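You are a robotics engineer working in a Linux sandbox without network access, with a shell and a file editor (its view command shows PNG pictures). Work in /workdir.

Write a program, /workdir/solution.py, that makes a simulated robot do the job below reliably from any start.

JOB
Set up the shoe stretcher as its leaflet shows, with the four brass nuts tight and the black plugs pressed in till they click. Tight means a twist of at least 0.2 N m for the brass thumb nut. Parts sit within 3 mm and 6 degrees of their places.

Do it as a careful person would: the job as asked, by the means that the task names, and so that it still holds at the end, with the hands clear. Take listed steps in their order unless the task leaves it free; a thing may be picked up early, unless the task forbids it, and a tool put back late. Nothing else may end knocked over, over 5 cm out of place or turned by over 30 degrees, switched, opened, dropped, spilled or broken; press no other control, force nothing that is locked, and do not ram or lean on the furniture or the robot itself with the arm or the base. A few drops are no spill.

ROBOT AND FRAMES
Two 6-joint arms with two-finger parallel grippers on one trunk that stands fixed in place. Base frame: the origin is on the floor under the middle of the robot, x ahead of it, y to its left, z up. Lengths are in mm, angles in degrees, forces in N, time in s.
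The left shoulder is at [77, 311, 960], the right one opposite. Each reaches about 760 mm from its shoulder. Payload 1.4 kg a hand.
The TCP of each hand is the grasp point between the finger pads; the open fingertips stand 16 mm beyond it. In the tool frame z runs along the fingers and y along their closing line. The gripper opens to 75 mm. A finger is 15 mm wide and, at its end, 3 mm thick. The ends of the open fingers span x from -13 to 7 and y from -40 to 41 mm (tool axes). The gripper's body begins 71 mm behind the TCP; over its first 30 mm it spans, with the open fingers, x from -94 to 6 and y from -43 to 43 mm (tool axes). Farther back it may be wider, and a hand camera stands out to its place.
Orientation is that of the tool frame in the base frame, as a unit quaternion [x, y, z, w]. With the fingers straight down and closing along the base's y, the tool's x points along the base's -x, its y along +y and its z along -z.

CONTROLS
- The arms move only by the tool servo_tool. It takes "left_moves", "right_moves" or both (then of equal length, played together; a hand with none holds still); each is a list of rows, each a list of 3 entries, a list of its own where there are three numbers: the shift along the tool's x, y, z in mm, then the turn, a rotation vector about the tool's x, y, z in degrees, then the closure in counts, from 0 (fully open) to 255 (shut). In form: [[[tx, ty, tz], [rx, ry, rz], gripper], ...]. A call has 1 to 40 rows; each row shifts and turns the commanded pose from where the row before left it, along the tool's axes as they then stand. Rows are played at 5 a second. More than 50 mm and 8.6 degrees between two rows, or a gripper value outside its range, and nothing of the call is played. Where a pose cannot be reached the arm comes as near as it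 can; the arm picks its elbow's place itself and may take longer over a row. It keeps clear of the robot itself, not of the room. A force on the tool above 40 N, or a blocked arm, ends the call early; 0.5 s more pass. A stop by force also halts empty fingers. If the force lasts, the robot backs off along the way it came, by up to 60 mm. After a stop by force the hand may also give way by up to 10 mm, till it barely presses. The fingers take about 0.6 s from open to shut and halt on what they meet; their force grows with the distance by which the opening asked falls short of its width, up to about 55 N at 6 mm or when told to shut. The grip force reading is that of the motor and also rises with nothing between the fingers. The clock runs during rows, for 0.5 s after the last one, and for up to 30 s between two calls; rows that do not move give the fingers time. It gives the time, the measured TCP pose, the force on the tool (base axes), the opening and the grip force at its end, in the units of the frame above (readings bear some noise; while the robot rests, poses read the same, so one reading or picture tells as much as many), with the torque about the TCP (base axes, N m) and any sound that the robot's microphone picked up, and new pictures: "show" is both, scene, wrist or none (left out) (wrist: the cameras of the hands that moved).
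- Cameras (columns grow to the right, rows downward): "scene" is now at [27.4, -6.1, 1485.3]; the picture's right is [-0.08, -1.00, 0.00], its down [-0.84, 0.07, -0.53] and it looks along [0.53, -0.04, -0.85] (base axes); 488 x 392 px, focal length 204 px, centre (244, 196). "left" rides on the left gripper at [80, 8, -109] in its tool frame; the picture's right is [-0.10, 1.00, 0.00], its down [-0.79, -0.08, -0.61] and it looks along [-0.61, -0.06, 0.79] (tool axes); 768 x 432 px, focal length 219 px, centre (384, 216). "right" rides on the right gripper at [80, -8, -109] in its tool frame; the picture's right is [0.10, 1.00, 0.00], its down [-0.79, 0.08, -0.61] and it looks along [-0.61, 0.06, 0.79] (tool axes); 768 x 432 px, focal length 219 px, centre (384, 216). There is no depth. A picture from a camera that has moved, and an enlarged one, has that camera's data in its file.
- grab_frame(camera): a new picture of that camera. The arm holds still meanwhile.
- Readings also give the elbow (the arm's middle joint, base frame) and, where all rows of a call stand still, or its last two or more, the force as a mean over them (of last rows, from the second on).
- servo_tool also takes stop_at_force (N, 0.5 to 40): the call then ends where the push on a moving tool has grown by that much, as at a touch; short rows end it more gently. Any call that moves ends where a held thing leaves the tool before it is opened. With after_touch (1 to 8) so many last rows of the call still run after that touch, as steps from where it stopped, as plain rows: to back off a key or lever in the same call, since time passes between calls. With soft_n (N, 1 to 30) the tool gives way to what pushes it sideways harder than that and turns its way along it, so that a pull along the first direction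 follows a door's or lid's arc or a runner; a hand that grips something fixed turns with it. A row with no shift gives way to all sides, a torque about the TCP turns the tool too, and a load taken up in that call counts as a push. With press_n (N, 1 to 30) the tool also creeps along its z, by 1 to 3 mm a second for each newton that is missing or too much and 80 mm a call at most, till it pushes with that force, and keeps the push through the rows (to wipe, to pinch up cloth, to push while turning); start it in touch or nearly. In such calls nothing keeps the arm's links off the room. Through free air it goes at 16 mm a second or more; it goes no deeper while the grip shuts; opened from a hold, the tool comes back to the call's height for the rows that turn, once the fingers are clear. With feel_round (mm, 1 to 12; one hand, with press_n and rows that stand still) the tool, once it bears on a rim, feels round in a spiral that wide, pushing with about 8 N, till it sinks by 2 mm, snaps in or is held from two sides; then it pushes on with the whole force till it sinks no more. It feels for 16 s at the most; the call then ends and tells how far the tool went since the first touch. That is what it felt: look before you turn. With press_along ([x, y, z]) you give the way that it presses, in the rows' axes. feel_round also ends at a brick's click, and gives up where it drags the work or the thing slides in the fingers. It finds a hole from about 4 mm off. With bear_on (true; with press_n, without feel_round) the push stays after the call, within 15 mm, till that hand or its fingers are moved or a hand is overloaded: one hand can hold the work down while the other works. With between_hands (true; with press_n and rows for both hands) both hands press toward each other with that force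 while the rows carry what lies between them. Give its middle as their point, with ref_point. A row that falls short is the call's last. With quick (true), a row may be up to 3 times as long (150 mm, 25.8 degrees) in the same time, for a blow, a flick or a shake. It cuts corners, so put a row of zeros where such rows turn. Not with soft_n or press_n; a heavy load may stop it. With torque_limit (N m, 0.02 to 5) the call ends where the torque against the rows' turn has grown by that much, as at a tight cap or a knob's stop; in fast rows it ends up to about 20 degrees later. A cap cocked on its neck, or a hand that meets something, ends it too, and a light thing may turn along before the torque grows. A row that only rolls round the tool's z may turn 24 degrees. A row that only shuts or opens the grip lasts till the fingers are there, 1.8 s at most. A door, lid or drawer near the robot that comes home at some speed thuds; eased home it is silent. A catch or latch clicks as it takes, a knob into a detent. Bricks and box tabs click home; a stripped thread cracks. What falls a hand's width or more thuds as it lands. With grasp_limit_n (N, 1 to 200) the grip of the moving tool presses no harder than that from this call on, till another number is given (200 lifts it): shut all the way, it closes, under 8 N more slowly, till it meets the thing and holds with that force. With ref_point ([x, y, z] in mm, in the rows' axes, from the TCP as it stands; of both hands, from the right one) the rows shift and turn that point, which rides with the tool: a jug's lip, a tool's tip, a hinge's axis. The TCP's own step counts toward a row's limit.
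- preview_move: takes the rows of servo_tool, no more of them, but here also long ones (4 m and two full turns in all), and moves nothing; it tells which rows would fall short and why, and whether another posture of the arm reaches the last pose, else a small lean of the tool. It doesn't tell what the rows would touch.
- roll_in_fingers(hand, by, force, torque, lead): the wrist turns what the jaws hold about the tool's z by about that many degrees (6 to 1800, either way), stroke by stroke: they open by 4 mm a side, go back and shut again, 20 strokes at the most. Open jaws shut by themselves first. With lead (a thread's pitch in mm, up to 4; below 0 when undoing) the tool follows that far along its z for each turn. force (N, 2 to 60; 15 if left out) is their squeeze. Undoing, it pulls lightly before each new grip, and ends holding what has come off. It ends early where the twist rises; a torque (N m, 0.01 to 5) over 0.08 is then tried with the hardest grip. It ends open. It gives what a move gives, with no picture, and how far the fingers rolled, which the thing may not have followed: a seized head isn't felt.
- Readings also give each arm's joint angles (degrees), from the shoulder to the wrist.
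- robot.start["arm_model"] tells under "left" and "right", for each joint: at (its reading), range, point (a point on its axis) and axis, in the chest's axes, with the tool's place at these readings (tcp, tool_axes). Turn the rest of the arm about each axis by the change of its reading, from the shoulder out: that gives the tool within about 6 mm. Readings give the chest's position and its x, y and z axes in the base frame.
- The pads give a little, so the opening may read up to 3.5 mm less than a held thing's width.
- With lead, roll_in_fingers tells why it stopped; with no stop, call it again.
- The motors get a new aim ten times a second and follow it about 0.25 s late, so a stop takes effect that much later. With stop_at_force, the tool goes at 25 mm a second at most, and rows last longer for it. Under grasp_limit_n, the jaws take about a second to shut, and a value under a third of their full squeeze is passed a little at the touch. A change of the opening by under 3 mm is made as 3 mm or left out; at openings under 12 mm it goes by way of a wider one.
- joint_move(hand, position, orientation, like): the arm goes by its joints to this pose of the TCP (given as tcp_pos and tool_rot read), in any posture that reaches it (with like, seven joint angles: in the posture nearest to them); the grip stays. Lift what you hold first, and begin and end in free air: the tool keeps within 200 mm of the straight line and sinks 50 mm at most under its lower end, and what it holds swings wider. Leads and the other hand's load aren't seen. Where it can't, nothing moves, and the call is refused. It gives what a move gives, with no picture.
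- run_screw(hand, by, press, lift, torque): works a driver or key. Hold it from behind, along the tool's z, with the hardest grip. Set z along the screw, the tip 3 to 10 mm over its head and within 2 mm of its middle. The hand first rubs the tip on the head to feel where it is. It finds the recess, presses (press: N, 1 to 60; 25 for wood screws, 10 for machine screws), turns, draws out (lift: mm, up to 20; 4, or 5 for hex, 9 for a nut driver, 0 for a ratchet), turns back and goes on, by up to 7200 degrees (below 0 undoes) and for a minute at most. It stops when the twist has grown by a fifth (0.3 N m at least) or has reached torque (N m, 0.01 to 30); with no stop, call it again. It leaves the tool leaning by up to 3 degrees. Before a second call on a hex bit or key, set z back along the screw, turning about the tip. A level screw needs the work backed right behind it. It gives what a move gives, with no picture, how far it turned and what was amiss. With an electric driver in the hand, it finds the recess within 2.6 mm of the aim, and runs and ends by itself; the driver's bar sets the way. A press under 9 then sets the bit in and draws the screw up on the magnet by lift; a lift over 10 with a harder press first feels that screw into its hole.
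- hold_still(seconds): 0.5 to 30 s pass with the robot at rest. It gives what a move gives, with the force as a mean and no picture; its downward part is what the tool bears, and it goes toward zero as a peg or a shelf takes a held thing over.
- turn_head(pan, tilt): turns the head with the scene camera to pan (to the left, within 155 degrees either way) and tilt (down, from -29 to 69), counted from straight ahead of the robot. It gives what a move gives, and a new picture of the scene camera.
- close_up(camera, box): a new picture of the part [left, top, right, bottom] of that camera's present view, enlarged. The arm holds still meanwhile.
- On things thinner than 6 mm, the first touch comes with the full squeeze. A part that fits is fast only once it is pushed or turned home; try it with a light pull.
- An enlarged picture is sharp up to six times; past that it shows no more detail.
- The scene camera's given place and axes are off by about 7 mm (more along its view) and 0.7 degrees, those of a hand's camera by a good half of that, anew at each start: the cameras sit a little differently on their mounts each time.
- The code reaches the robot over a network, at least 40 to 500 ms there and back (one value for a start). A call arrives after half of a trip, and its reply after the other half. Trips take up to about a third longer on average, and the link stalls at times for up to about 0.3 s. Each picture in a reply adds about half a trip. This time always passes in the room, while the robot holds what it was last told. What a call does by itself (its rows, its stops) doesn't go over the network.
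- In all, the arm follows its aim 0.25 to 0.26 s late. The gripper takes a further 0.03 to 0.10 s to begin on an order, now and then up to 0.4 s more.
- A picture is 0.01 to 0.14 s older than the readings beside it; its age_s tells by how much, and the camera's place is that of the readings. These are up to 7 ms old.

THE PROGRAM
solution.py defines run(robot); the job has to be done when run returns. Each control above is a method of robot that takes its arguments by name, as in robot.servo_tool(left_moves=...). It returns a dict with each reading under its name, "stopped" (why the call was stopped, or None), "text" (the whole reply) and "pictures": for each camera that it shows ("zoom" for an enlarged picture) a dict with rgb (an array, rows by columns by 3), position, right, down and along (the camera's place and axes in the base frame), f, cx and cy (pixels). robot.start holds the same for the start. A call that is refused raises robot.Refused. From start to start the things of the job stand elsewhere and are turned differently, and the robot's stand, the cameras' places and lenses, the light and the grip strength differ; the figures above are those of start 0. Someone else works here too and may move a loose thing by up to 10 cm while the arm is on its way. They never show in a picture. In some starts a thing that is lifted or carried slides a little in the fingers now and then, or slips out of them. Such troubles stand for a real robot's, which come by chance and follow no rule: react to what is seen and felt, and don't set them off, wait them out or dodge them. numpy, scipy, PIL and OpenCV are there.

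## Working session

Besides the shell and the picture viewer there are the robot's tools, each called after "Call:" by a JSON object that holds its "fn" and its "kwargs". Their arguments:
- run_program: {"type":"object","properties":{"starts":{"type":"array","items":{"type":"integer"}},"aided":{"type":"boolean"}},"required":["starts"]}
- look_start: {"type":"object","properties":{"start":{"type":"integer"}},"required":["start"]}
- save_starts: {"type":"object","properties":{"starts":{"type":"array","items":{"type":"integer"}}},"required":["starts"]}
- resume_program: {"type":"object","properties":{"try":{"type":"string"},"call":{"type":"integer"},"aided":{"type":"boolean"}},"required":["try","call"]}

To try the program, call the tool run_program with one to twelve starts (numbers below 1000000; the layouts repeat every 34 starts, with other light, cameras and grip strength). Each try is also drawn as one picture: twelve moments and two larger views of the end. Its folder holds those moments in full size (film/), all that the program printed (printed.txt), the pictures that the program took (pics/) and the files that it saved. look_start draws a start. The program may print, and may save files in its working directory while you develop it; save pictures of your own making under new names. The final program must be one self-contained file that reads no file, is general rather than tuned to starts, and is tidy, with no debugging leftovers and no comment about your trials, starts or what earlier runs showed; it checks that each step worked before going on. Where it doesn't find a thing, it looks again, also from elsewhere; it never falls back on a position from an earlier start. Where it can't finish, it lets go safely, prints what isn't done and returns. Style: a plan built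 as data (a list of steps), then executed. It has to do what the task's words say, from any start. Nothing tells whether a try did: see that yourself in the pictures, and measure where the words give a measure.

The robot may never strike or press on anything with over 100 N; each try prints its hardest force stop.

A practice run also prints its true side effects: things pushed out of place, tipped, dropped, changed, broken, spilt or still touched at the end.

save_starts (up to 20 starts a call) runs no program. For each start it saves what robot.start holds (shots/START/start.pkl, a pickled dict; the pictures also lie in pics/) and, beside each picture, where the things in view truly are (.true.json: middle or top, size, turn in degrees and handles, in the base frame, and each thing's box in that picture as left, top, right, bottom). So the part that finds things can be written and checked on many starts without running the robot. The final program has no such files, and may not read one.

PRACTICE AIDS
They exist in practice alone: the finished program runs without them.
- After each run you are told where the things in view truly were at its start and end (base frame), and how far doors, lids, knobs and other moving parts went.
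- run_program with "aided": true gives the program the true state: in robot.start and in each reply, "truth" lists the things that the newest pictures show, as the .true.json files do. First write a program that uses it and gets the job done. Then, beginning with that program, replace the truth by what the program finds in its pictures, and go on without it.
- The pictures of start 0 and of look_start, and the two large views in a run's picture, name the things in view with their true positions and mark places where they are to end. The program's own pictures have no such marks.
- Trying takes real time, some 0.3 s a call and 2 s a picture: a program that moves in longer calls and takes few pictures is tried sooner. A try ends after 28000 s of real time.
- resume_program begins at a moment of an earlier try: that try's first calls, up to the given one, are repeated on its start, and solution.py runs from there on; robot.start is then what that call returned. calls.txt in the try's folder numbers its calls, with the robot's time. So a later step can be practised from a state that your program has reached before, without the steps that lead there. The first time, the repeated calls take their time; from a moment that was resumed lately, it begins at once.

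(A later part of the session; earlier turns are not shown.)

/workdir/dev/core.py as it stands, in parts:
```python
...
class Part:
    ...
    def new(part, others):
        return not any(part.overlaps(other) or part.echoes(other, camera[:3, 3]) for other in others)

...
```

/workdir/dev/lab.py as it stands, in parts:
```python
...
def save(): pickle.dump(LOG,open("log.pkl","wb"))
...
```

Call:
{"fn": "run_program", "kwargs": {"starts": [82,83,84,85,86,87,88,89,90,91,92,94]}}

```text
start 82: the program ran to its end; ended at 2976 s after 992 calls; force stops 0; side effects: none; picture: runs/081_start82/film.png
truly, at the start (base frame, mm): left outer toe half middle [451.0, 312.0, 753.0], turned -86.0 degrees; left inner toe half middle [420.0, 224.0, 753.0], turned -95.0 degrees; spreader wedge middle [309.0, 206.0, 753.0], turned 170.0 degrees; instep block middle [587.0, 372.0, 750.0], turned -81.0 degrees; heel riser middle [208.0, 191.0, 746.0], turned 162.0 degrees; heel block middle [313.0, 300.0, 757.0], turned -96.0 degrees; right outer toe half middle [444.0, -234.0, 753.0], turned -90.0 degrees; right inner toe half middle [442.0, -168.0, 753.0], turned -89.0 degrees; spreader wedge middle [260.0, -266.0, 753.0], turned -108.0 degrees; instep block middle [580.0, -323.0, 750.0], turned -3.0 degrees; heel riser middle [311.0, -165.0, 746.0], turned -11.0 degrees; heel block middle [214.0, -187.0, 757.0], turned -92.0 degrees; pressure plug middle [214.0, 310.0, 749.0], turned 118.0 degrees; pressure plug middle [515.0, 439.0, 749.0], turned 168.0 degrees; brass thumb nut middle [357.0, 453.0, 747.0], turned 36.0 degrees; brass thumb nut middle [203.0, 492.0, 747.0], turned 105.0 degrees
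truly, at the end (base frame, mm): left outer toe half middle [428.0, 120.0, 771.0], turned -90.0 degrees; left inner toe half middle [431.0, 72.0, 771.0], turned -90.0 degrees; spreader wedge middle [376.0, -36.0, 771.0], turned 89.0 degrees; instep block middle [379.0, 96.0, 794.0], turned -90.0 degrees; heel riser middle [277.0, -36.0, 764.0], turned -90.0 degrees; heel block middle [276.0, 95.0, 787.0], turned -90.0 degrees; right outer toe half middle [427.0, -60.0, 771.0], turned -90.0 degrees; right inner toe half middle [431.0, -12.0, 771.0], turned -90.0 degrees; spreader wedge middle [375.0, 97.0, 771.0], turned -90.0 degrees; instep block middle [379.0, -37.0, 794.0], turned -90.0 degrees; heel riser middle [276.0, 96.0, 764.0], turned -90.0 degrees; heel block middle [276.0, -36.0, 787.0], turned -90.0 degrees; pressure plug middle [430.0, -64.0, 786.0], turned -139.0 degrees; brass thumb nut middle [266.0, 96.0, 811.0], turned -63.0 degrees; brass thumb nut middle [266.0, -36.0, 811.0], turned 127.0 degrees; brass thumb nut middle [366.0, 96.0, 811.0], turned 142.0 degrees
fit the spreader wedge (right stretcher): the fingers have come down on something
fit the spreader wedge (right stretcher): the wedge is not seen where it was
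The shoe stretcher is set up.

start 83: the program ran to its end; ended at 3456 s after 1518 calls; force stops 0; side effects: nut instep right on the floor; picture: runs/081_start83/film.png
truly, at the start (base frame, mm): left outer toe half middle [531.0, 154.0, 753.0], turned -94.0 degrees; left inner toe half middle [530.0, 88.0, 753.0], turned -91.0 degrees; spreader wedge middle [282.0, 175.0, 753.0], turned 176.0 degrees; instep block middle [682.0, 224.0, 750.0], turned -54.0 degrees; heel riser middle [397.0, 91.0, 746.0], turned -87.0 degrees; heel block middle [283.0, 42.0, 757.0], turned -27.0 degrees; right outer toe half middle [588.0, -343.0, 753.0], turned -94.0 degrees; right inner toe half middle [538.0, -221.0, 753.0], turned -86.0 degrees; spreader wedge middle [291.0, -433.0, 753.0], turned 63.0 degrees; heel riser middle [384.0, -250.0, 746.0], turned -122.0 degrees; heel block middle [410.0, -352.0, 757.0], turned -85.0 degrees; pressure plug middle [360.0, 164.0, 749.0], turned -177.0 degrees; pressure plug middle [509.0, 246.0, 749.0], turned 98.0 degrees; brass thumb nut middle [377.0, 216.0, 747.0], turned 104.0 degrees; brass thumb nut middle [311.0, 320.0, 747.0], turned 151.0 degrees; pressure plug middle [339.0, -349.0, 749.0], turned -129.0 degrees
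truly, at the end (base frame, mm): left outer toe half middle [527.0, 21.0, 771.0], turned -89.0 degrees; left inner toe half middle [531.0, -27.0, 771.0], turned -91.0 degrees; spreader wedge middle [475.0, -136.0, 771.0], turned -90.0 degrees; instep block middle [480.0, -4.0, 794.0], turned -92.0 degrees; heel riser middle [377.0, -136.0, 764.0], turned -90.0 degrees; heel block middle [375.0, -4.0, 787.0], turned -90.0 degrees; right outer toe half middle [528.0, -162.0, 771.0], turned -90.0 degrees; right inner toe half middle [531.0, -113.0, 771.0], turned -90.0 degrees; spreader wedge middle [475.0, -4.0, 771.0], turned -90.0 degrees; instep block middle [479.0, -137.0, 794.0], turned -91.0 degrees; heel riser middle [376.0, -5.0, 764.0], turned -90.0 degrees; heel block middle [375.0, -136.0, 787.0], turned -91.0 degrees; pressure plug middle [530.0, 25.0, 786.0], turned 162.0 degrees; pressure plug middle [531.0, -166.0, 786.0], turned 139.0 degrees; brass thumb nut middle [466.0, -4.0, 811.0], turned 41.0 degrees; brass thumb nut middle [366.0, -4.0, 811.0], turned -119.0 degrees
fit the outer toe half (right stretcher): stopped in row 11 (right hand): the held thing left the tool; the commanded pose is now the measured one
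fit the instep block (right stretcher): stopped in row 5 (right hand): the held thing left the tool; the commanded pose is now the measured one
fit the heel block (right stretcher): stopped in row 7 (right hand): the held thing left the tool; the commanded pose is now the measured one
slip a nut over the heel post (left stretcher): stopped in row 7 (left hand): the held thing left the tool; the commanded pose is now the measured one
slip a nut over the heel post (right stretcher): no nut was found
slip a nut over the heel post (right stretcher): no nut was found
slip a nut over the heel post (right stretcher): no nut was found
slip a nut over the heel post (right stretcher): no nut was found
slip a nut over the heel post (right stretcher): no nut was found
slip a nut over the heel post (right stretcher): no nut was found
slip a nut over the heel post (right stretcher): no nut was found
slip a nut over the heel post (right stretcher): no nut was found
slip a nut over the heel post (right stretcher): no nut was found
slip a nut over the heel post (right stretcher): no nut was found
slip a nut over the heel post (right stretcher): no nut was found
slip a nut over the heel post (right stretcher): no nut was found
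Not done: slip a nut over the heel post (right stretcher); tighten the heel nut (right stretcher)

start 84: the program ran to its end; ended at 2356 s after 909 calls; force stops 0; side effects: none; picture: runs/081_start84/film.png
truly, at the start (base frame, mm): left outer toe half middle [494.0, 294.0, 753.0], turned -90.0 degrees; left inner toe half middle [496.0, 222.0, 753.0], turned -86.0 degrees; spreader wedge middle [447.0, 383.0, 753.0], turned 84.0 degrees; instep block middle [598.0, 413.0, 750.0], turned -41.0 degrees; heel riser middle [357.0, 250.0, 746.0], turned -80.0 degrees; heel block middle [255.0, 223.0, 757.0], turned 77.0 degrees; right outer toe half middle [419.0, -256.0, 753.0], turned -100.0 degrees; right inner toe half middle [513.0, -151.0, 753.0], turned -98.0 degrees; spreader wedge middle [538.0, -294.0, 753.0], turned 67.0 degrees; instep block middle [645.0, -247.0, 750.0], turned 172.0 degrees; heel riser middle [352.0, -147.0, 746.0], turned -61.0 degrees; heel block middle [277.0, -246.0, 757.0], turned 104.0 degrees; pressure plug middle [273.0, 330.0, 749.0], turned 180.0 degrees; pressure plug middle [257.0, 104.0, 749.0], turned 61.0 degrees; brass thumb nut middle [459.0, 436.0, 747.0], turned -89.0 degrees; brass thumb nut middle [236.0, 444.0, 747.0], turned -143.0 degrees
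truly, at the end (base frame, mm): left outer toe half middle [478.0, 122.0, 771.0], turned -90.0 degrees; left inner toe half middle [480.0, 72.0, 771.0], turned -90.0 degrees; spreader wedge middle [425.0, 96.0, 771.0], turned -90.0 degrees; instep block middle [430.0, 96.0, 794.0], turned -90.0 degrees; heel riser middle [325.0, 96.0, 764.0], turned -90.0 degrees; heel block middle [325.0, 96.0, 787.0], turned -90.0 degrees; right outer toe half middle [478.0, -61.0, 771.0], turned -90.0 degrees; right inner toe half middle [481.0, -12.0, 771.0], turned -90.0 degrees; spreader wedge middle [426.0, -36.0, 771.0], turned -90.0 degrees; instep block middle [431.0, -35.0, 794.0], turned -91.0 degrees; heel riser middle [325.0, -36.0, 764.0], turned -90.0 degrees; heel block middle [326.0, -35.0, 787.0], turned -90.0 degrees; pressure plug middle [481.0, -65.0, 786.0], turned -160.0 degrees; brass thumb nut middle [316.0, -36.0, 811.0], turned -47.0 degrees; brass thumb nut middle [316.0, 96.0, 811.0], turned -97.0 degrees; pressure plug middle [489.0, -9.0, 786.0], turned -96.0 degrees
The shoe stretcher is set up.

start 85: the program ran to its end; ended at 2553 s after 984 calls; force stops 0; side effects: none; picture: runs/081_start85/film.png
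truly, at the start (base frame, mm): left outer toe half middle [535.0, 201.0, 753.0], turned -93.0 degrees; left inner toe half middle [511.0, 79.0, 753.0], turned -100.0 degrees; spreader wedge middle [255.0, 362.0, 753.0], turned 4.0 degrees; instep block middle [589.0, 281.0, 750.0], turned 103.0 degrees; heel riser middle [358.0, 109.0, 746.0], turned -71.0 degrees; heel block middle [681.0, 242.0, 757.0], turned 16.0 degrees; right outer toe half middle [502.0, -338.0, 753.0], turned -91.0 degrees; right inner toe half middle [532.0, -241.0, 753.0], turned -65.0 degrees; spreader wedge middle [437.0, -416.0, 753.0], turned 76.0 degrees; instep block middle [548.0, -439.0, 750.0], turned 20.0 degrees; heel riser middle [361.0, -255.0, 746.0], turned -102.0 degrees; heel block middle [361.0, -347.0, 757.0], turned -95.0 degrees; pressure plug middle [276.0, 82.0, 749.0], turned 65.0 degrees; pressure plug middle [491.0, 274.0, 749.0], turned -123.0 degrees; brass thumb nut middle [244.0, -177.0, 747.0], turned 69.0 degrees; brass thumb nut middle [315.0, 187.0, 747.0], turned 161.0 degrees
truly, at the end (base frame, mm): left outer toe half middle [478.0, 21.0, 771.0], turned -90.0 degrees; left inner toe half middle [480.0, -27.0, 771.0], turned -90.0 degrees; spreader wedge middle [426.0, -135.0, 771.0], turned -90.0 degrees; instep block middle [431.0, -136.0, 794.0], turned -93.0 degrees; heel riser middle [326.0, -4.0, 764.0], turned -91.0 degrees; heel block middle [326.0, -135.0, 787.0], turned -90.0 degrees; right outer toe half middle [477.0, -160.0, 771.0], turned -90.0 degrees; right inner toe half middle [481.0, -112.0, 771.0], turned -90.0 degrees; instep block middle [430.0, -4.0, 794.0], turned -93.0 degrees; heel riser middle [326.0, -136.0, 764.0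], turned -90.0 degrees; heel block middle [327.0, -4.0, 787.0], turned -92.0 degrees; pressure plug middle [487.0, -30.0, 786.0], turned 59.0 degrees; brass thumb nut middle [316.0, -4.0, 811.0], turned 70.0 degrees; brass thumb nut middle [416.0, -4.0, 811.0], turned -79.0 degrees; pressure plug middle [488.0, -109.0, 786.0], turned -83.0 degrees; pressure plug middle [480.0, -164.0, 786.0], turned 176.0 degrees
fit the heel block (right stretcher): the heel block was missed
The shoe stretcher is set up.

start 86: the program ran to its end; ended at 2361 s after 896 calls; force stops 0; side effects: none; picture: runs/081_start86/film.png
truly, at the start (base frame, mm): left outer toe half middle [485.0, 334.0, 753.0], turned -95.0 degrees; left inner toe half middle [447.0, 240.0, 753.0], turned -101.0 degrees; spreader wedge middle [660.0, 402.0, 753.0], turned -130.0 degrees; instep block middle [440.0, 452.0, 750.0], turned -27.0 degrees; heel riser middle [252.0, 249.0, 746.0], turned -84.0 degrees; heel block middle [250.0, 470.0, 757.0], turned 4.0 degrees; right outer toe half middle [513.0, -178.0, 753.0], turned -95.0 degrees; right inner toe half middle [486.0, -69.0, 753.0], turned -91.0 degrees; spreader wedge middle [469.0, -244.0, 753.0], turned -106.0 degrees; instep block middle [655.0, -230.0, 750.0], turned -68.0 degrees; heel riser middle [349.0, -115.0, 746.0], turned 178.0 degrees; heel block middle [348.0, -207.0, 757.0], turned -83.0 degrees; pressure plug middle [366.0, 351.0, 749.0], turned -16.0 degrees; pressure plug middle [536.0, 467.0, 749.0], turned -42.0 degrees; brass thumb nut middle [301.0, 356.0, 747.0], turned -15.0 degrees; brass thumb nut middle [328.0, 491.0, 747.0], turned -101.0 degrees
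truly, at the end (base frame, mm): left outer toe half middle [477.0, 171.0, 771.0], turned -90.0 degrees; left inner toe half middle [480.0, 122.0, 771.0], turned -90.0 degrees; spreader wedge middle [426.0, 14.0, 771.0], turned -90.0 degrees; instep block middle [430.0, 145.0, 794.0], turned -90.0 degrees; heel riser middle [327.0, 13.0, 764.0], turned -90.0 degrees; heel block middle [326.0, 146.0, 787.0], turned -90.0 degrees; right outer toe half middle [478.0, -12.0, 771.0], turned -90.0 degrees; right inner toe half middle [481.0, 37.0, 771.0], turned -90.0 degrees; spreader wedge middle [426.0, 146.0, 771.0], turned -90.0 degrees; instep block middle [431.0, 14.0, 794.0], turned -91.0 degrees; heel riser middle [326.0, 146.0, 764.0], turned -90.0 degrees; heel block middle [326.0, 14.0, 787.0], turned -91.0 degrees; pressure plug middle [489.0, 40.0, 786.0], turned -97.0 degrees; pressure plug middle [481.0, -16.0, 786.0], turned -140.0 degrees; brass thumb nut middle [416.0, 146.0, 811.0], turned -116.0 degrees; brass thumb nut middle [316.0, 146.0, 811.0], turned 162.0 degrees
The shoe stretcher is set up.

start 87: the program ran to its end; ended at 2738 s after 1033 calls; force stops 0; side effects: none; picture: runs/081_start87/film.png
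truly, at the start (base frame, mm): left outer toe half middle [500.0, 191.0, 753.0], turned -91.0 degrees; left inner toe half middle [500.0, 118.0, 753.0], turned -97.0 degrees; spreader wedge middle [269.0, 345.0, 753.0], turned 65.0 degrees; instep block middle [667.0, 320.0, 750.0], turned -85.0 degrees; heel riser middle [359.0, 107.0, 746.0], turned 95.0 degrees; heel block middle [356.0, 197.0, 757.0], turned -83.0 degrees; right outer toe half middle [496.0, -295.0, 753.0], turned -87.0 degrees; right inner toe half middle [499.0, -228.0, 753.0], turned -92.0 degrees; spreader wedge middle [472.0, -389.0, 753.0], turned 96.0 degrees; instep block middle [646.0, -350.0, 750.0], turned 176.0 degrees; heel riser middle [341.0, -232.0, 746.0], turned -76.0 degrees; heel block middle [351.0, -346.0, 757.0], turned -82.0 degrees; pressure plug middle [231.0, 178.0, 749.0], turned 166.0 degrees; pressure plug middle [276.0, 236.0, 749.0], turned -172.0 degrees; brass thumb nut middle [256.0, 39.0, 747.0], turned -107.0 degrees; brass thumb nut middle [424.0, 291.0, 747.0], turned 32.0 degrees
truly, at the end (base frame, mm): left outer toe half middle [478.0, 21.0, 771.0], turned -90.0 degrees; left inner toe half middle [481.0, -27.0, 771.0], turned -90.0 degrees; spreader wedge middle [425.0, -4.0, 771.0], turned -90.0 degrees; instep block middle [430.0, -4.0, 794.0], turned -90.0 degrees; heel riser middle [326.0, -3.0, 764.0], turned -90.0 degrees; heel block middle [326.0, -4.0, 787.0], turned -90.0 degrees; right outer toe half middle [477.0, -161.0, 771.0], turned -90.0 degrees; right inner toe half middle [480.0, -113.0, 771.0], turned -90.0 degrees; instep block middle [431.0, -136.0, 794.0], turned -91.0 degrees; heel riser middle [326.0, -136.0, 764.0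], turned -90.0 degrees; heel block middle [325.0, -136.0, 787.0], turned -91.0 degrees; pressure plug middle [489.0, -30.0, 786.0], turned 86.0 degrees; pressure plug middle [481.0, 25.0, 786.0], turned 162.0 degrees; brass thumb nut middle [316.0, -136.0, 811.0], turned 116.0 degrees; brass thumb nut middle [416.0, -4.0, 811.0], turned 145.0 degrees; pressure plug middle [487.0, -110.0, 786.0], turned -94.0 degrees
The shoe stretcher is set up.

start 88: the program ran to its end; ended at 2251 s after 861 calls; force stops 0; side effects: none; picture: runs/081_start88/film.png
truly, at the start (base frame, mm): left outer toe half middle [491.0, 291.0, 753.0], turned -86.0 degrees; left inner toe half middle [481.0, 199.0, 753.0], turned -75.0 degrees; spreader wedge middle [570.0, 360.0, 753.0], turned -31.0 degrees; instep block middle [319.0, 448.0, 750.0], turned 2.0 degrees; heel riser middle [324.0, 210.0, 746.0], turned -167.0 degrees; heel block middle [353.0, 308.0, 757.0], turned -91.0 degrees; right outer toe half middle [504.0, -236.0, 753.0], turned -93.0 degrees; right inner toe half middle [500.0, -153.0, 753.0], turned -94.0 degrees; spreader wedge middle [260.0, -261.0, 753.0], turned 76.0 degrees; instep block middle [465.0, -336.0, 750.0], turned -79.0 degrees; heel riser middle [342.0, -162.0, 746.0], turned -106.0 degrees; heel block middle [219.0, -20.0, 757.0], turned -14.0 degrees; pressure plug middle [252.0, 156.0, 749.0], turned 150.0 degrees; pressure plug middle [516.0, 381.0, 749.0], turned 123.0 degrees; brass thumb nut middle [245.0, 410.0, 747.0], turned -55.0 degrees; brass thumb nut middle [254.0, 258.0, 747.0], turned 65.0 degrees
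truly, at the end (base frame, mm): left outer toe half middle [478.0, 121.0, 771.0], turned -90.0 degrees; left inner toe half middle [481.0, 72.0, 771.0], turned -90.0 degrees; spreader wedge middle [425.0, 96.0, 771.0], turned -90.0 degrees; instep block middle [431.0, 96.0, 794.0], turned -90.0 degrees; heel riser middle [325.0, 96.0, 764.0], turned -90.0 degrees; heel block middle [326.0, 96.0, 787.0], turned -90.0 degrees; right outer toe half middle [478.0, -61.0, 771.0], turned -90.0 degrees; right inner toe half middle [481.0, -12.0, 771.0], turned -90.0 degrees; spreader wedge middle [425.0, -36.0, 771.0], turned -90.0 degrees; instep block middle [430.0, -35.0, 794.0], turned -90.0 degrees; heel riser middle [326.0, -36.0, 764.0], turned -90.0 degrees; heel block middle [327.0, -36.0, 787.0], turned -91.0 degrees; pressure plug middle [489.0, -9.0, 786.0], turned 175.0 degrees; pressure plug middle [481.0, 125.0, 786.0], turned 141.0 degrees; brass thumb nut middle [316.0, 96.0, 811.0], turned -142.0 degrees; brass thumb nut middle [416.0, 96.0, 811.0], turned -159.0 degrees
The shoe stretcher is set up.

start 89: the program ran to its end; ended at 2627 s after 981 calls; force stops 0; side effects: none; picture: runs/081_start89/film.png
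truly, at the start (base frame, mm): left outer toe half middle [412.0, 160.0, 753.0], turned -96.0 degrees; left inner toe half middle [452.0, 57.0, 753.0], turned -81.0 degrees; spreader wedge middle [305.0, 293.0, 753.0], turned 155.0 degrees; instep block middle [488.0, 236.0, 750.0], turned -90.0 degrees; heel riser middle [214.0, 148.0, 746.0], turned 163.0 degrees; heel block middle [302.0, 50.0, 757.0], turned -85.0 degrees; right outer toe half middle [434.0, -384.0, 753.0], turned -95.0 degrees; right inner toe half middle [442.0, -314.0, 753.0], turned -89.0 degrees; spreader wedge middle [415.0, -460.0, 753.0], turned 106.0 degrees; instep block middle [617.0, -395.0, 750.0], turned 136.0 degrees; heel riser middle [279.0, -300.0, 746.0], turned -75.0 degrees; heel block middle [306.0, -400.0, 757.0], turned -5.0 degrees; pressure plug middle [637.0, 211.0, 749.0], turned -40.0 degrees; pressure plug middle [392.0, 281.0, 749.0], turned 163.0 degrees; brass thumb nut middle [197.0, -20.0, 747.0], turned 35.0 degrees; brass thumb nut middle [463.0, 304.0, 747.0], turned 57.0 degrees
truly, at the end (base frame, mm): left outer toe half middle [427.0, -29.0, 771.0], turned -90.0 degrees; left inner toe half middle [430.0, -78.0, 771.0], turned -90.0 degrees; spreader wedge middle [375.0, -186.0, 771.0], turned -90.0 degrees; instep block middle [380.0, -54.0, 794.0], turned -91.0 degrees; heel riser middle [275.0, -186.0, 764.0], turned -90.0 degrees; heel block middle [277.0, -54.0, 787.0], turned -91.0 degrees; right outer toe half middle [428.0, -211.0, 771.0], turned -90.0 degrees; right inner toe half middle [430.0, -162.0, 771.0], turned -90.0 degrees; instep block middle [380.0, -187.0, 794.0], turned -90.0 degrees; heel riser middle [275.0, -54.0, 764.0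], turned -90.0 degrees; heel block middle [276.0, -186.0, 787.0], turned -91.0 degrees; pressure plug middle [431.0, -215.0, 786.0], turned 163.0 degrees; brass thumb nut middle [266.0, -186.0, 811.0], turned 17.0 degrees; brass thumb nut middle [266.0, -54.0, 811.0], turned 149.0 degrees; brass thumb nut middle [366.0, -186.0, 811.0], turned -159.0 degrees; brass thumb nut middle [366.0, -54.0, 811.0], turned 8.0 degrees
The shoe stretcher is set up.

start 90: the program ran to its end; ended at 2619 s after 1010 calls; force stops 0; side effects: none; picture: runs/081_start90/film.png
truly, at the start (base frame, mm): left outer toe half middle [555.0, 223.0, 753.0], turned -116.0 degrees; left inner toe half middle [510.0, 113.0, 753.0], turned -89.0 degrees; spreader wedge middle [707.0, 275.0, 753.0], turned 169.0 degrees; instep block middle [572.0, 339.0, 750.0], turned 65.0 degrees; heel riser middle [333.0, 161.0, 746.0], turned 153.0 degrees; heel block middle [290.0, 295.0, 757.0], turned -155.0 degrees; right outer toe half middle [539.0, -346.0, 753.0], turned -92.0 degrees; right inner toe half middle [552.0, -248.0, 753.0], turned -78.0 degrees; spreader wedge middle [297.0, -332.0, 753.0], turned 68.0 degrees; instep block middle [495.0, -426.0, 750.0], turned -88.0 degrees; heel riser middle [318.0, -229.0, 746.0], turned -17.0 degrees; heel block middle [408.0, -321.0, 757.0], turned 175.0 degrees; pressure plug middle [666.0, 392.0, 749.0], turned -139.0 degrees; pressure plug middle [413.0, 333.0, 749.0], turned -37.0 degrees; brass thumb nut middle [296.0, 65.0, 747.0], turned 2.0 degrees; brass thumb nut middle [460.0, 372.0, 747.0], turned 77.0 degrees
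truly, at the end (base frame, mm): left outer toe half middle [528.0, 21.0, 771.0], turned -90.0 degrees; left inner toe half middle [531.0, -27.0, 771.0], turned -90.0 degrees; spreader wedge middle [475.0, -136.0, 771.0], turned -91.0 degrees; instep block middle [480.0, -136.0, 794.0], turned -91.0 degrees; heel riser middle [377.0, -4.0, 764.0], turned -91.0 degrees; heel block middle [377.0, -4.0, 787.0], turned -91.0 degrees; right outer toe half middle [528.0, -162.0, 771.0], turned -90.0 degrees; right inner toe half middle [531.0, -112.0, 771.0], turned -90.0 degrees; instep block middle [480.0, -5.0, 794.0], turned -90.0 degrees; heel riser middle [376.0, -137.0, 764.0], turned -90.0 degrees; heel block middle [376.0, -137.0, 787.0], turned -90.0 degrees; pressure plug middle [531.0, -166.0, 786.0], turned 92.0 degrees; brass thumb nut middle [466.0, -4.0, 811.0], turned -141.0 degrees; brass thumb nut middle [366.0, -4.0, 811.0], turned 114.0 degrees; pressure plug middle [538.0, -109.0, 786.0], turned -93.0 degrees; brass thumb nut middle [366.0, -136.0, 811.0], turned 12.0 degrees
The shoe stretcher is set up.

start 91: the program ran to its end; ended at 2518 s after 921 calls; force stops 0; side effects: none; picture: runs/081_start91/film.png
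truly, at the start (base frame, mm): left outer toe half middle [548.0, 351.0, 753.0], turned -97.0 degrees; left inner toe half middle [555.0, 256.0, 753.0], turned -100.0 degrees; spreader wedge middle [527.0, 494.0, 753.0], turned 77.0 degrees; instep block middle [712.0, 421.0, 750.0], turned -81.0 degrees; heel riser middle [408.0, 248.0, 746.0], turned 80.0 degrees; heel block middle [285.0, 450.0, 757.0], turned 167.0 degrees; right outer toe half middle [472.0, -187.0, 753.0], turned -84.0 degrees; right inner toe half middle [540.0, -92.0, 753.0], turned -95.0 degrees; spreader wedge middle [291.0, -265.0, 753.0], turned -14.0 degrees; instep block middle [776.0, -215.0, 750.0], turned -120.0 degrees; heel riser middle [322.0, -83.0, 746.0], turned -100.0 degrees; heel block middle [549.0, -288.0, 757.0], turned -173.0 degrees; pressure plug middle [671.0, 363.0, 749.0], turned 61.0 degrees; pressure plug middle [385.0, 364.0, 749.0], turned 170.0 degrees; brass thumb nut middle [313.0, 232.0, 747.0], turned -179.0 degrees; brass thumb nut middle [438.0, 342.0, 747.0], turned -84.0 degrees
truly, at the end (base frame, mm): left outer toe half middle [528.0, 172.0, 771.0], turned -90.0 degrees; left inner toe half middle [531.0, 123.0, 771.0], turned -90.0 degrees; spreader wedge middle [475.0, 147.0, 771.0], turned -90.0 degrees; instep block middle [480.0, 146.0, 794.0], turned -90.0 degrees; heel riser middle [376.0, 14.0, 764.0], turned -90.0 degrees; heel block middle [377.0, 14.0, 787.0], turned -90.0 degrees; right outer toe half middle [528.0, -10.0, 771.0], turned -90.0 degrees; right inner toe half middle [531.0, 38.0, 771.0], turned -90.0 degrees; spreader wedge middle [475.0, 14.0, 771.0], turned -91.0 degrees; instep block middle [480.0, 14.0, 794.0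], turned -92.0 degrees; heel riser middle [377.0, 146.0, 764.0], turned -90.0 degrees; heel block middle [377.0, 146.0, 787.0], turned -90.0 degrees; pressure plug middle [539.0, 41.0, 786.0], turned -117.0 degrees; brass thumb nut middle [466.0, 146.0, 811.0], turned -24.0 degrees; brass thumb nut middle [366.0, 146.0, 811.0], turned -140.0 degrees; pressure plug middle [531.0, -14.0, 786.0], turned -157.0 degrees
The shoe stretcher is set up.

start 92: the program ran to its end; ended at 2842 s after 1137 calls; force stops 0; side effects: none; picture: runs/081_start92/film.png
truly, at the start (base frame, mm): left outer toe half middle [541.0, 167.0, 753.0], turned -85.0 degrees; left inner toe half middle [597.0, 56.0, 753.0], turned -102.0 degrees; spreader wedge middle [588.0, 261.0, 753.0], turned 162.0 degrees; instep block middle [747.0, 240.0, 750.0], turned 140.0 degrees; heel riser middle [454.0, 55.0, 746.0], turned -84.0 degrees; heel block middle [366.0, 151.0, 757.0], turned 4.0 degrees; right outer toe half middle [611.0, -361.0, 753.0], turned -86.0 degrees; right inner toe half middle [588.0, -286.0, 753.0], turned -94.0 degrees; spreader wedge middle [547.0, -510.0, 753.0], turned -40.0 degrees; instep block middle [323.0, -485.0, 750.0], turned 30.0 degrees; heel riser middle [364.0, -313.0, 746.0], turned 68.0 degrees; heel block middle [462.0, -385.0, 757.0], turned -89.0 degrees; pressure plug middle [332.0, 39.0, 749.0], turned -99.0 degrees; pressure plug middle [376.0, 300.0, 749.0], turned -138.0 degrees; brass thumb nut middle [381.0, 74.0, 747.0], turned -157.0 degrees; brass thumb nut middle [328.0, -107.0, 747.0], turned -116.0 degrees
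truly, at the end (base frame, mm): left outer toe half middle [578.0, -29.0, 771.0], turned -90.0 degrees; left inner toe half middle [580.0, -78.0, 771.0], turned -90.0 degrees; spreader wedge middle [526.0, -187.0, 771.0], turned -91.0 degrees; instep block middle [531.0, -186.0, 794.0], turned -91.0 degrees; heel riser middle [427.0, -54.0, 764.0], turned -90.0 degrees; heel block middle [427.0, -54.0, 787.0], turned -89.0 degrees; right outer toe half middle [577.0, -211.0, 771.0], turned -90.0 degrees; right inner toe half middle [580.0, -163.0, 771.0], turned -90.0 degrees; spreader wedge middle [525.0, -54.0, 771.0], turned -90.0 degrees; instep block middle [529.0, -55.0, 794.0], turned -91.0 degrees; heel riser middle [426.0, -185.0, 764.0], turned -90.0 degrees; heel block middle [426.0, -186.0, 787.0], turned -90.0 degrees; pressure plug middle [588.0, -81.0, 786.0], turned 71.0 degrees; pressure plug middle [581.0, -25.0, 786.0], turned 162.0 degrees; brass thumb nut middle [516.0, -54.0, 811.0], turned 156.0 degrees; brass thumb nut middle [516.0, -186.0, 811.0], turned -11.0 degrees
The shoe stretcher is set up.

start 94: the program ran to its end; ended at 2346 s after 862 calls; force stops 0; side effects: none; picture: runs/081_start94/film.png
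truly, at the start (base frame, mm): left outer toe half middle [430.0, 200.0, 753.0], turned -94.0 degrees; left inner toe half middle [516.0, 119.0, 753.0], turned -85.0 degrees; spreader wedge middle [476.0, 297.0, 753.0], turned -48.0 degrees; instep block middle [632.0, 239.0, 750.0], turned -119.0 degrees; heel riser middle [364.0, 110.0, 746.0], turned -110.0 degrees; heel block middle [292.0, 202.0, 757.0], turned 89.0 degrees; right outer toe half middle [444.0, -321.0, 753.0], turned -88.0 degrees; right inner toe half middle [450.0, -228.0, 753.0], turned -67.0 degrees; spreader wedge middle [250.0, -448.0, 753.0], turned 122.0 degrees; instep block middle [542.0, -425.0, 750.0], turned -170.0 degrees; heel riser middle [300.0, -265.0, 746.0], turned 149.0 degrees; heel block middle [435.0, -417.0, 757.0], turned 21.0 degrees; pressure plug middle [238.0, 362.0, 749.0], turned 176.0 degrees; pressure plug middle [282.0, 69.0, 749.0], turned -126.0 degrees; brass thumb nut middle [327.0, 341.0, 747.0], turned 142.0 degrees; brass thumb nut middle [274.0, 129.0, 747.0], turned 143.0 degrees
truly, at the end (base frame, mm): left outer toe half middle [477.0, 21.0, 771.0], turned -90.0 degrees; left inner toe half middle [480.0, -27.0, 771.0], turned -90.0 degrees; spreader wedge middle [425.0, -4.0, 771.0], turned -90.0 degrees; instep block middle [430.0, -4.0, 794.0], turned -89.0 degrees; heel riser middle [325.0, -4.0, 764.0], turned -90.0 degrees; heel block middle [326.0, -3.0, 787.0], turned -90.0 degrees; right outer toe half middle [478.0, -161.0, 771.0], turned -90.0 degrees; right inner toe half middle [480.0, -112.0, 771.0], turned -90.0 degrees; spreader wedge middle [426.0, -136.0, 771.0], turned -90.0 degrees; instep block middle [430.0, -136.0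, 794.0], turned -90.0 degrees; heel riser middle [325.0, -136.0, 764.0], turned -90.0 degrees; heel block middle [326.0, -136.0, 787.0], turned -90.0 degrees; pressure plug middle [487.0, -30.0, 786.0], turned 83.0 degrees; pressure plug middle [480.0, 25.0, 786.0], turned 164.0 degrees; brass thumb nut middle [316.0, -136.0, 811.0], turned 122.0 degrees; brass thumb nut middle [416.0, -4.0, 811.0], turned -87.0 degrees
The shoe stretcher is set up.
```

View /workdir/runs/081_start83/film.png

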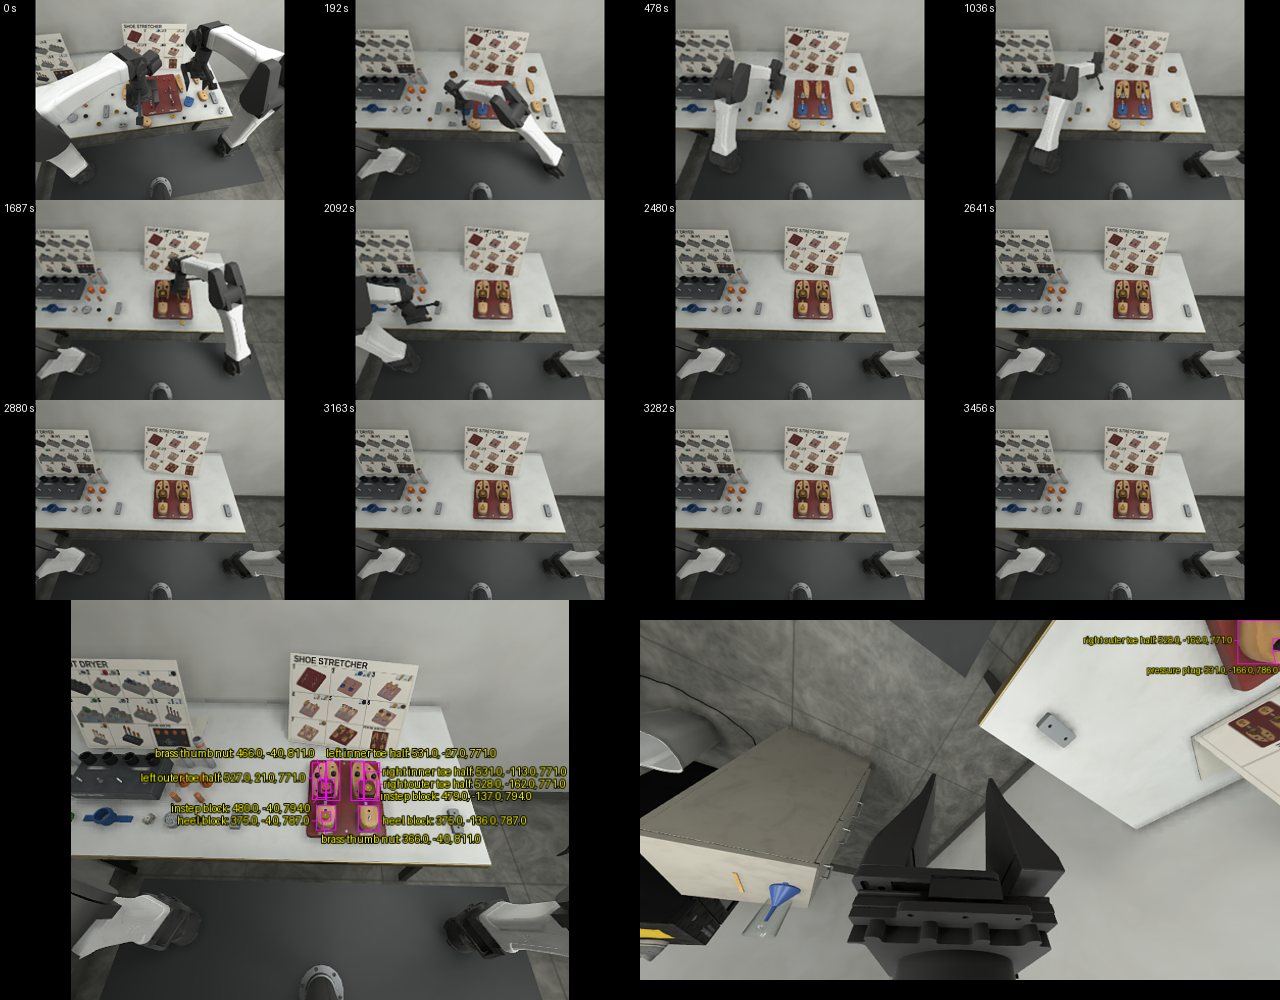

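```bash
cd /workdir
ls runs/081_start83 runs/081_start83/film; grep -n "held thing" runs/081_start83/calls.txt | cut -c1-300
```

```text
runs/081_start83:
calls.txt
film
film.png
pics
printed.txt
solution.py

runs/081_start83/film:
00_0s.png
01_192s.png
02_478s.png
03_1036s.png
04_1687s.png
05_2092s.png
06_2480s.png
07_2641s.png
08_2880s.png
09_3163s.png
10_3282s.png
11_3456s.png
```

```bash
cd /workdir && python3 - <<'EOF'
from PIL import Image, ImageDraw
import glob
ims=[]
import numpy as np
for s in [82,84,85,86,87,88,89,90,91,92,94]:
    f=sorted(glob.glob(f'runs/081_start{s}/film/*.png'))[-1]
    im=Image.open(f).convert('RGB'); a=np.asarray(im).astype(int)
    red=(a[...,0]>a[...,1]*1.7)&(a[...,0]>a[...,2]*1.6)&(a[...,0]>50)&(a[...,0]<150)
    from scipy import ndimage
    lab,n=ndimage.label(ndimage.binary_closing(red,iterations=3)); k=np.bincount(lab.ravel())[1:].argmax()+1
    cy,cx=ndimage.center_of_mass(lab==k)
    c=im.crop((int(cx-52),int(cy-52),int(cx+52),int(cy+52))).resize((312,312),Image.LANCZOS); ImageDraw.Draw(c).text((4,4),str(s),fill=(255,255,0)); ims.append(c)
print(im.size)
M=Image.new('RGB',(312*4,312*3))
for i,c in enumerate(ims): M.paste(c,(312*(i%4),312*(i//4)))
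M.save('v/ends081.png')
EOF
```

```text
(640, 400)
```

View /workdir/v/ends081.png

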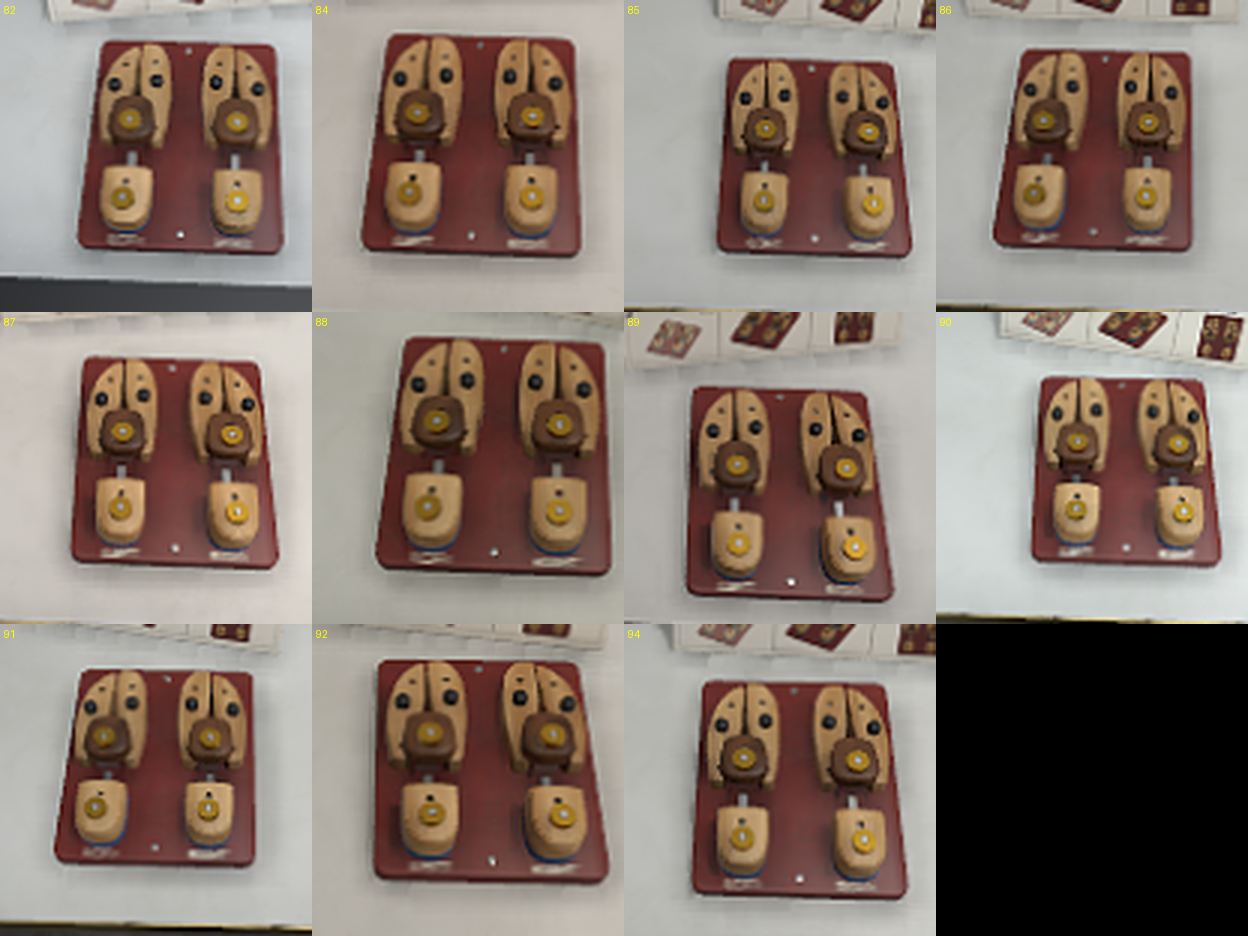

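```bash
cd /workdir && head -5 runs/081_start82/calls.txt | cut -c1-250; ls runs/081_start82/pics | wc -l; ls runs/081_start82/pics | sed -n 1,400p | grep png | awk 'NR>40 && NR<110' | tr '\n' ' '; grep -n "turn_head" runs/081_start82/calls.txt | head; grep -c . runs/081_start83/calls.txt; grep -n "turn_head" runs/081_start83/calls.txt | head -8
```

```text
1 4.0 s servo_tool
2 8.8 s servo_tool
3 10.3 s turn_head
4 10.9 s grab_frame
5 11.5 s close_up
374
123_zoom.png 137_zoom.png 144_zoom.png 151_zoom.png 154_right.png 155_zoom.png 170_zoom.png 175_zoom.png 187_zoom.png 190_zoom.png 191_zoom.png 192_zoom.png 194_scene.png 195_scene.png 196_zoom.png 197_zoom.png 198_zoom.png 199_zoom.png 200_zoom.png 201_zoom.png 202_zoom.png 203_zoom.png 205_zoom.png 209_zoom.png 211_zoom.png 213_zoom.png 216_zoom.png 219_zoom.png 221_zoom.png 222_zoom.png 223_zoom.png 227_zoom.png 234_zoom.png 243_zoom.png 244_zoom.png 248_zoom.png 255_zoom.png 257_left.png 258_zoom.png 273_zoom.png 277_zoom.png 285_zoom.png 287_left.png 288_zoom.png 304_zoom.png 308_zoom.png 317_zoom.png 319_right.png 320_zoom.png 330_zoom.png 334_zoom.png 341_zoom.png 343_left.png 344_zoom.png 357_zoom.png 361_zoom.png 369_zoom.png 371_right.png 372_zoom.png 383_zoom.png 388_zoom.png 390_zoom.png 393_zoom.png 400_zoom.png 409_zoom.png 418_zoom.png 420_left.png 421_zoom.png 430_zoom.png 3:3 10.3 s turn_head
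159:159 424.8 s turn_head
1518
3:3 9.4 s turn_head
268:268 544.6 s turn_head
579:579 1168.1 s turn_head
659:659 1292.4 s turn_head
884:884 1984.7 s turn_head
1013:1013 2389.7 s turn_head
1054:1054 2479.4 s turn_head
1095:1095 2565.4 s turn_head
```

```bash
cd /workdir && python3 - <<'EOF'
from PIL import Image, ImageDraw
names="170 175 187 190 191 192 205 209 211 213 216 219 221 222 223 227 234 243 244 248 255 258 273 277".split()
M=Image.new('RGB',(384*4,216*6))
for i,n in enumerate(names):
    im=Image.open(f'runs/081_start82/pics/{n}_zoom.png').convert('RGB').resize((384,216)); ImageDraw.Draw(im).text((4,4),n,fill=(255,0,0)); M.paste(im,(384*(i%4),216*(i//4)))
M.save('v/w82.png')
EOF
```

```text
(no output)
```

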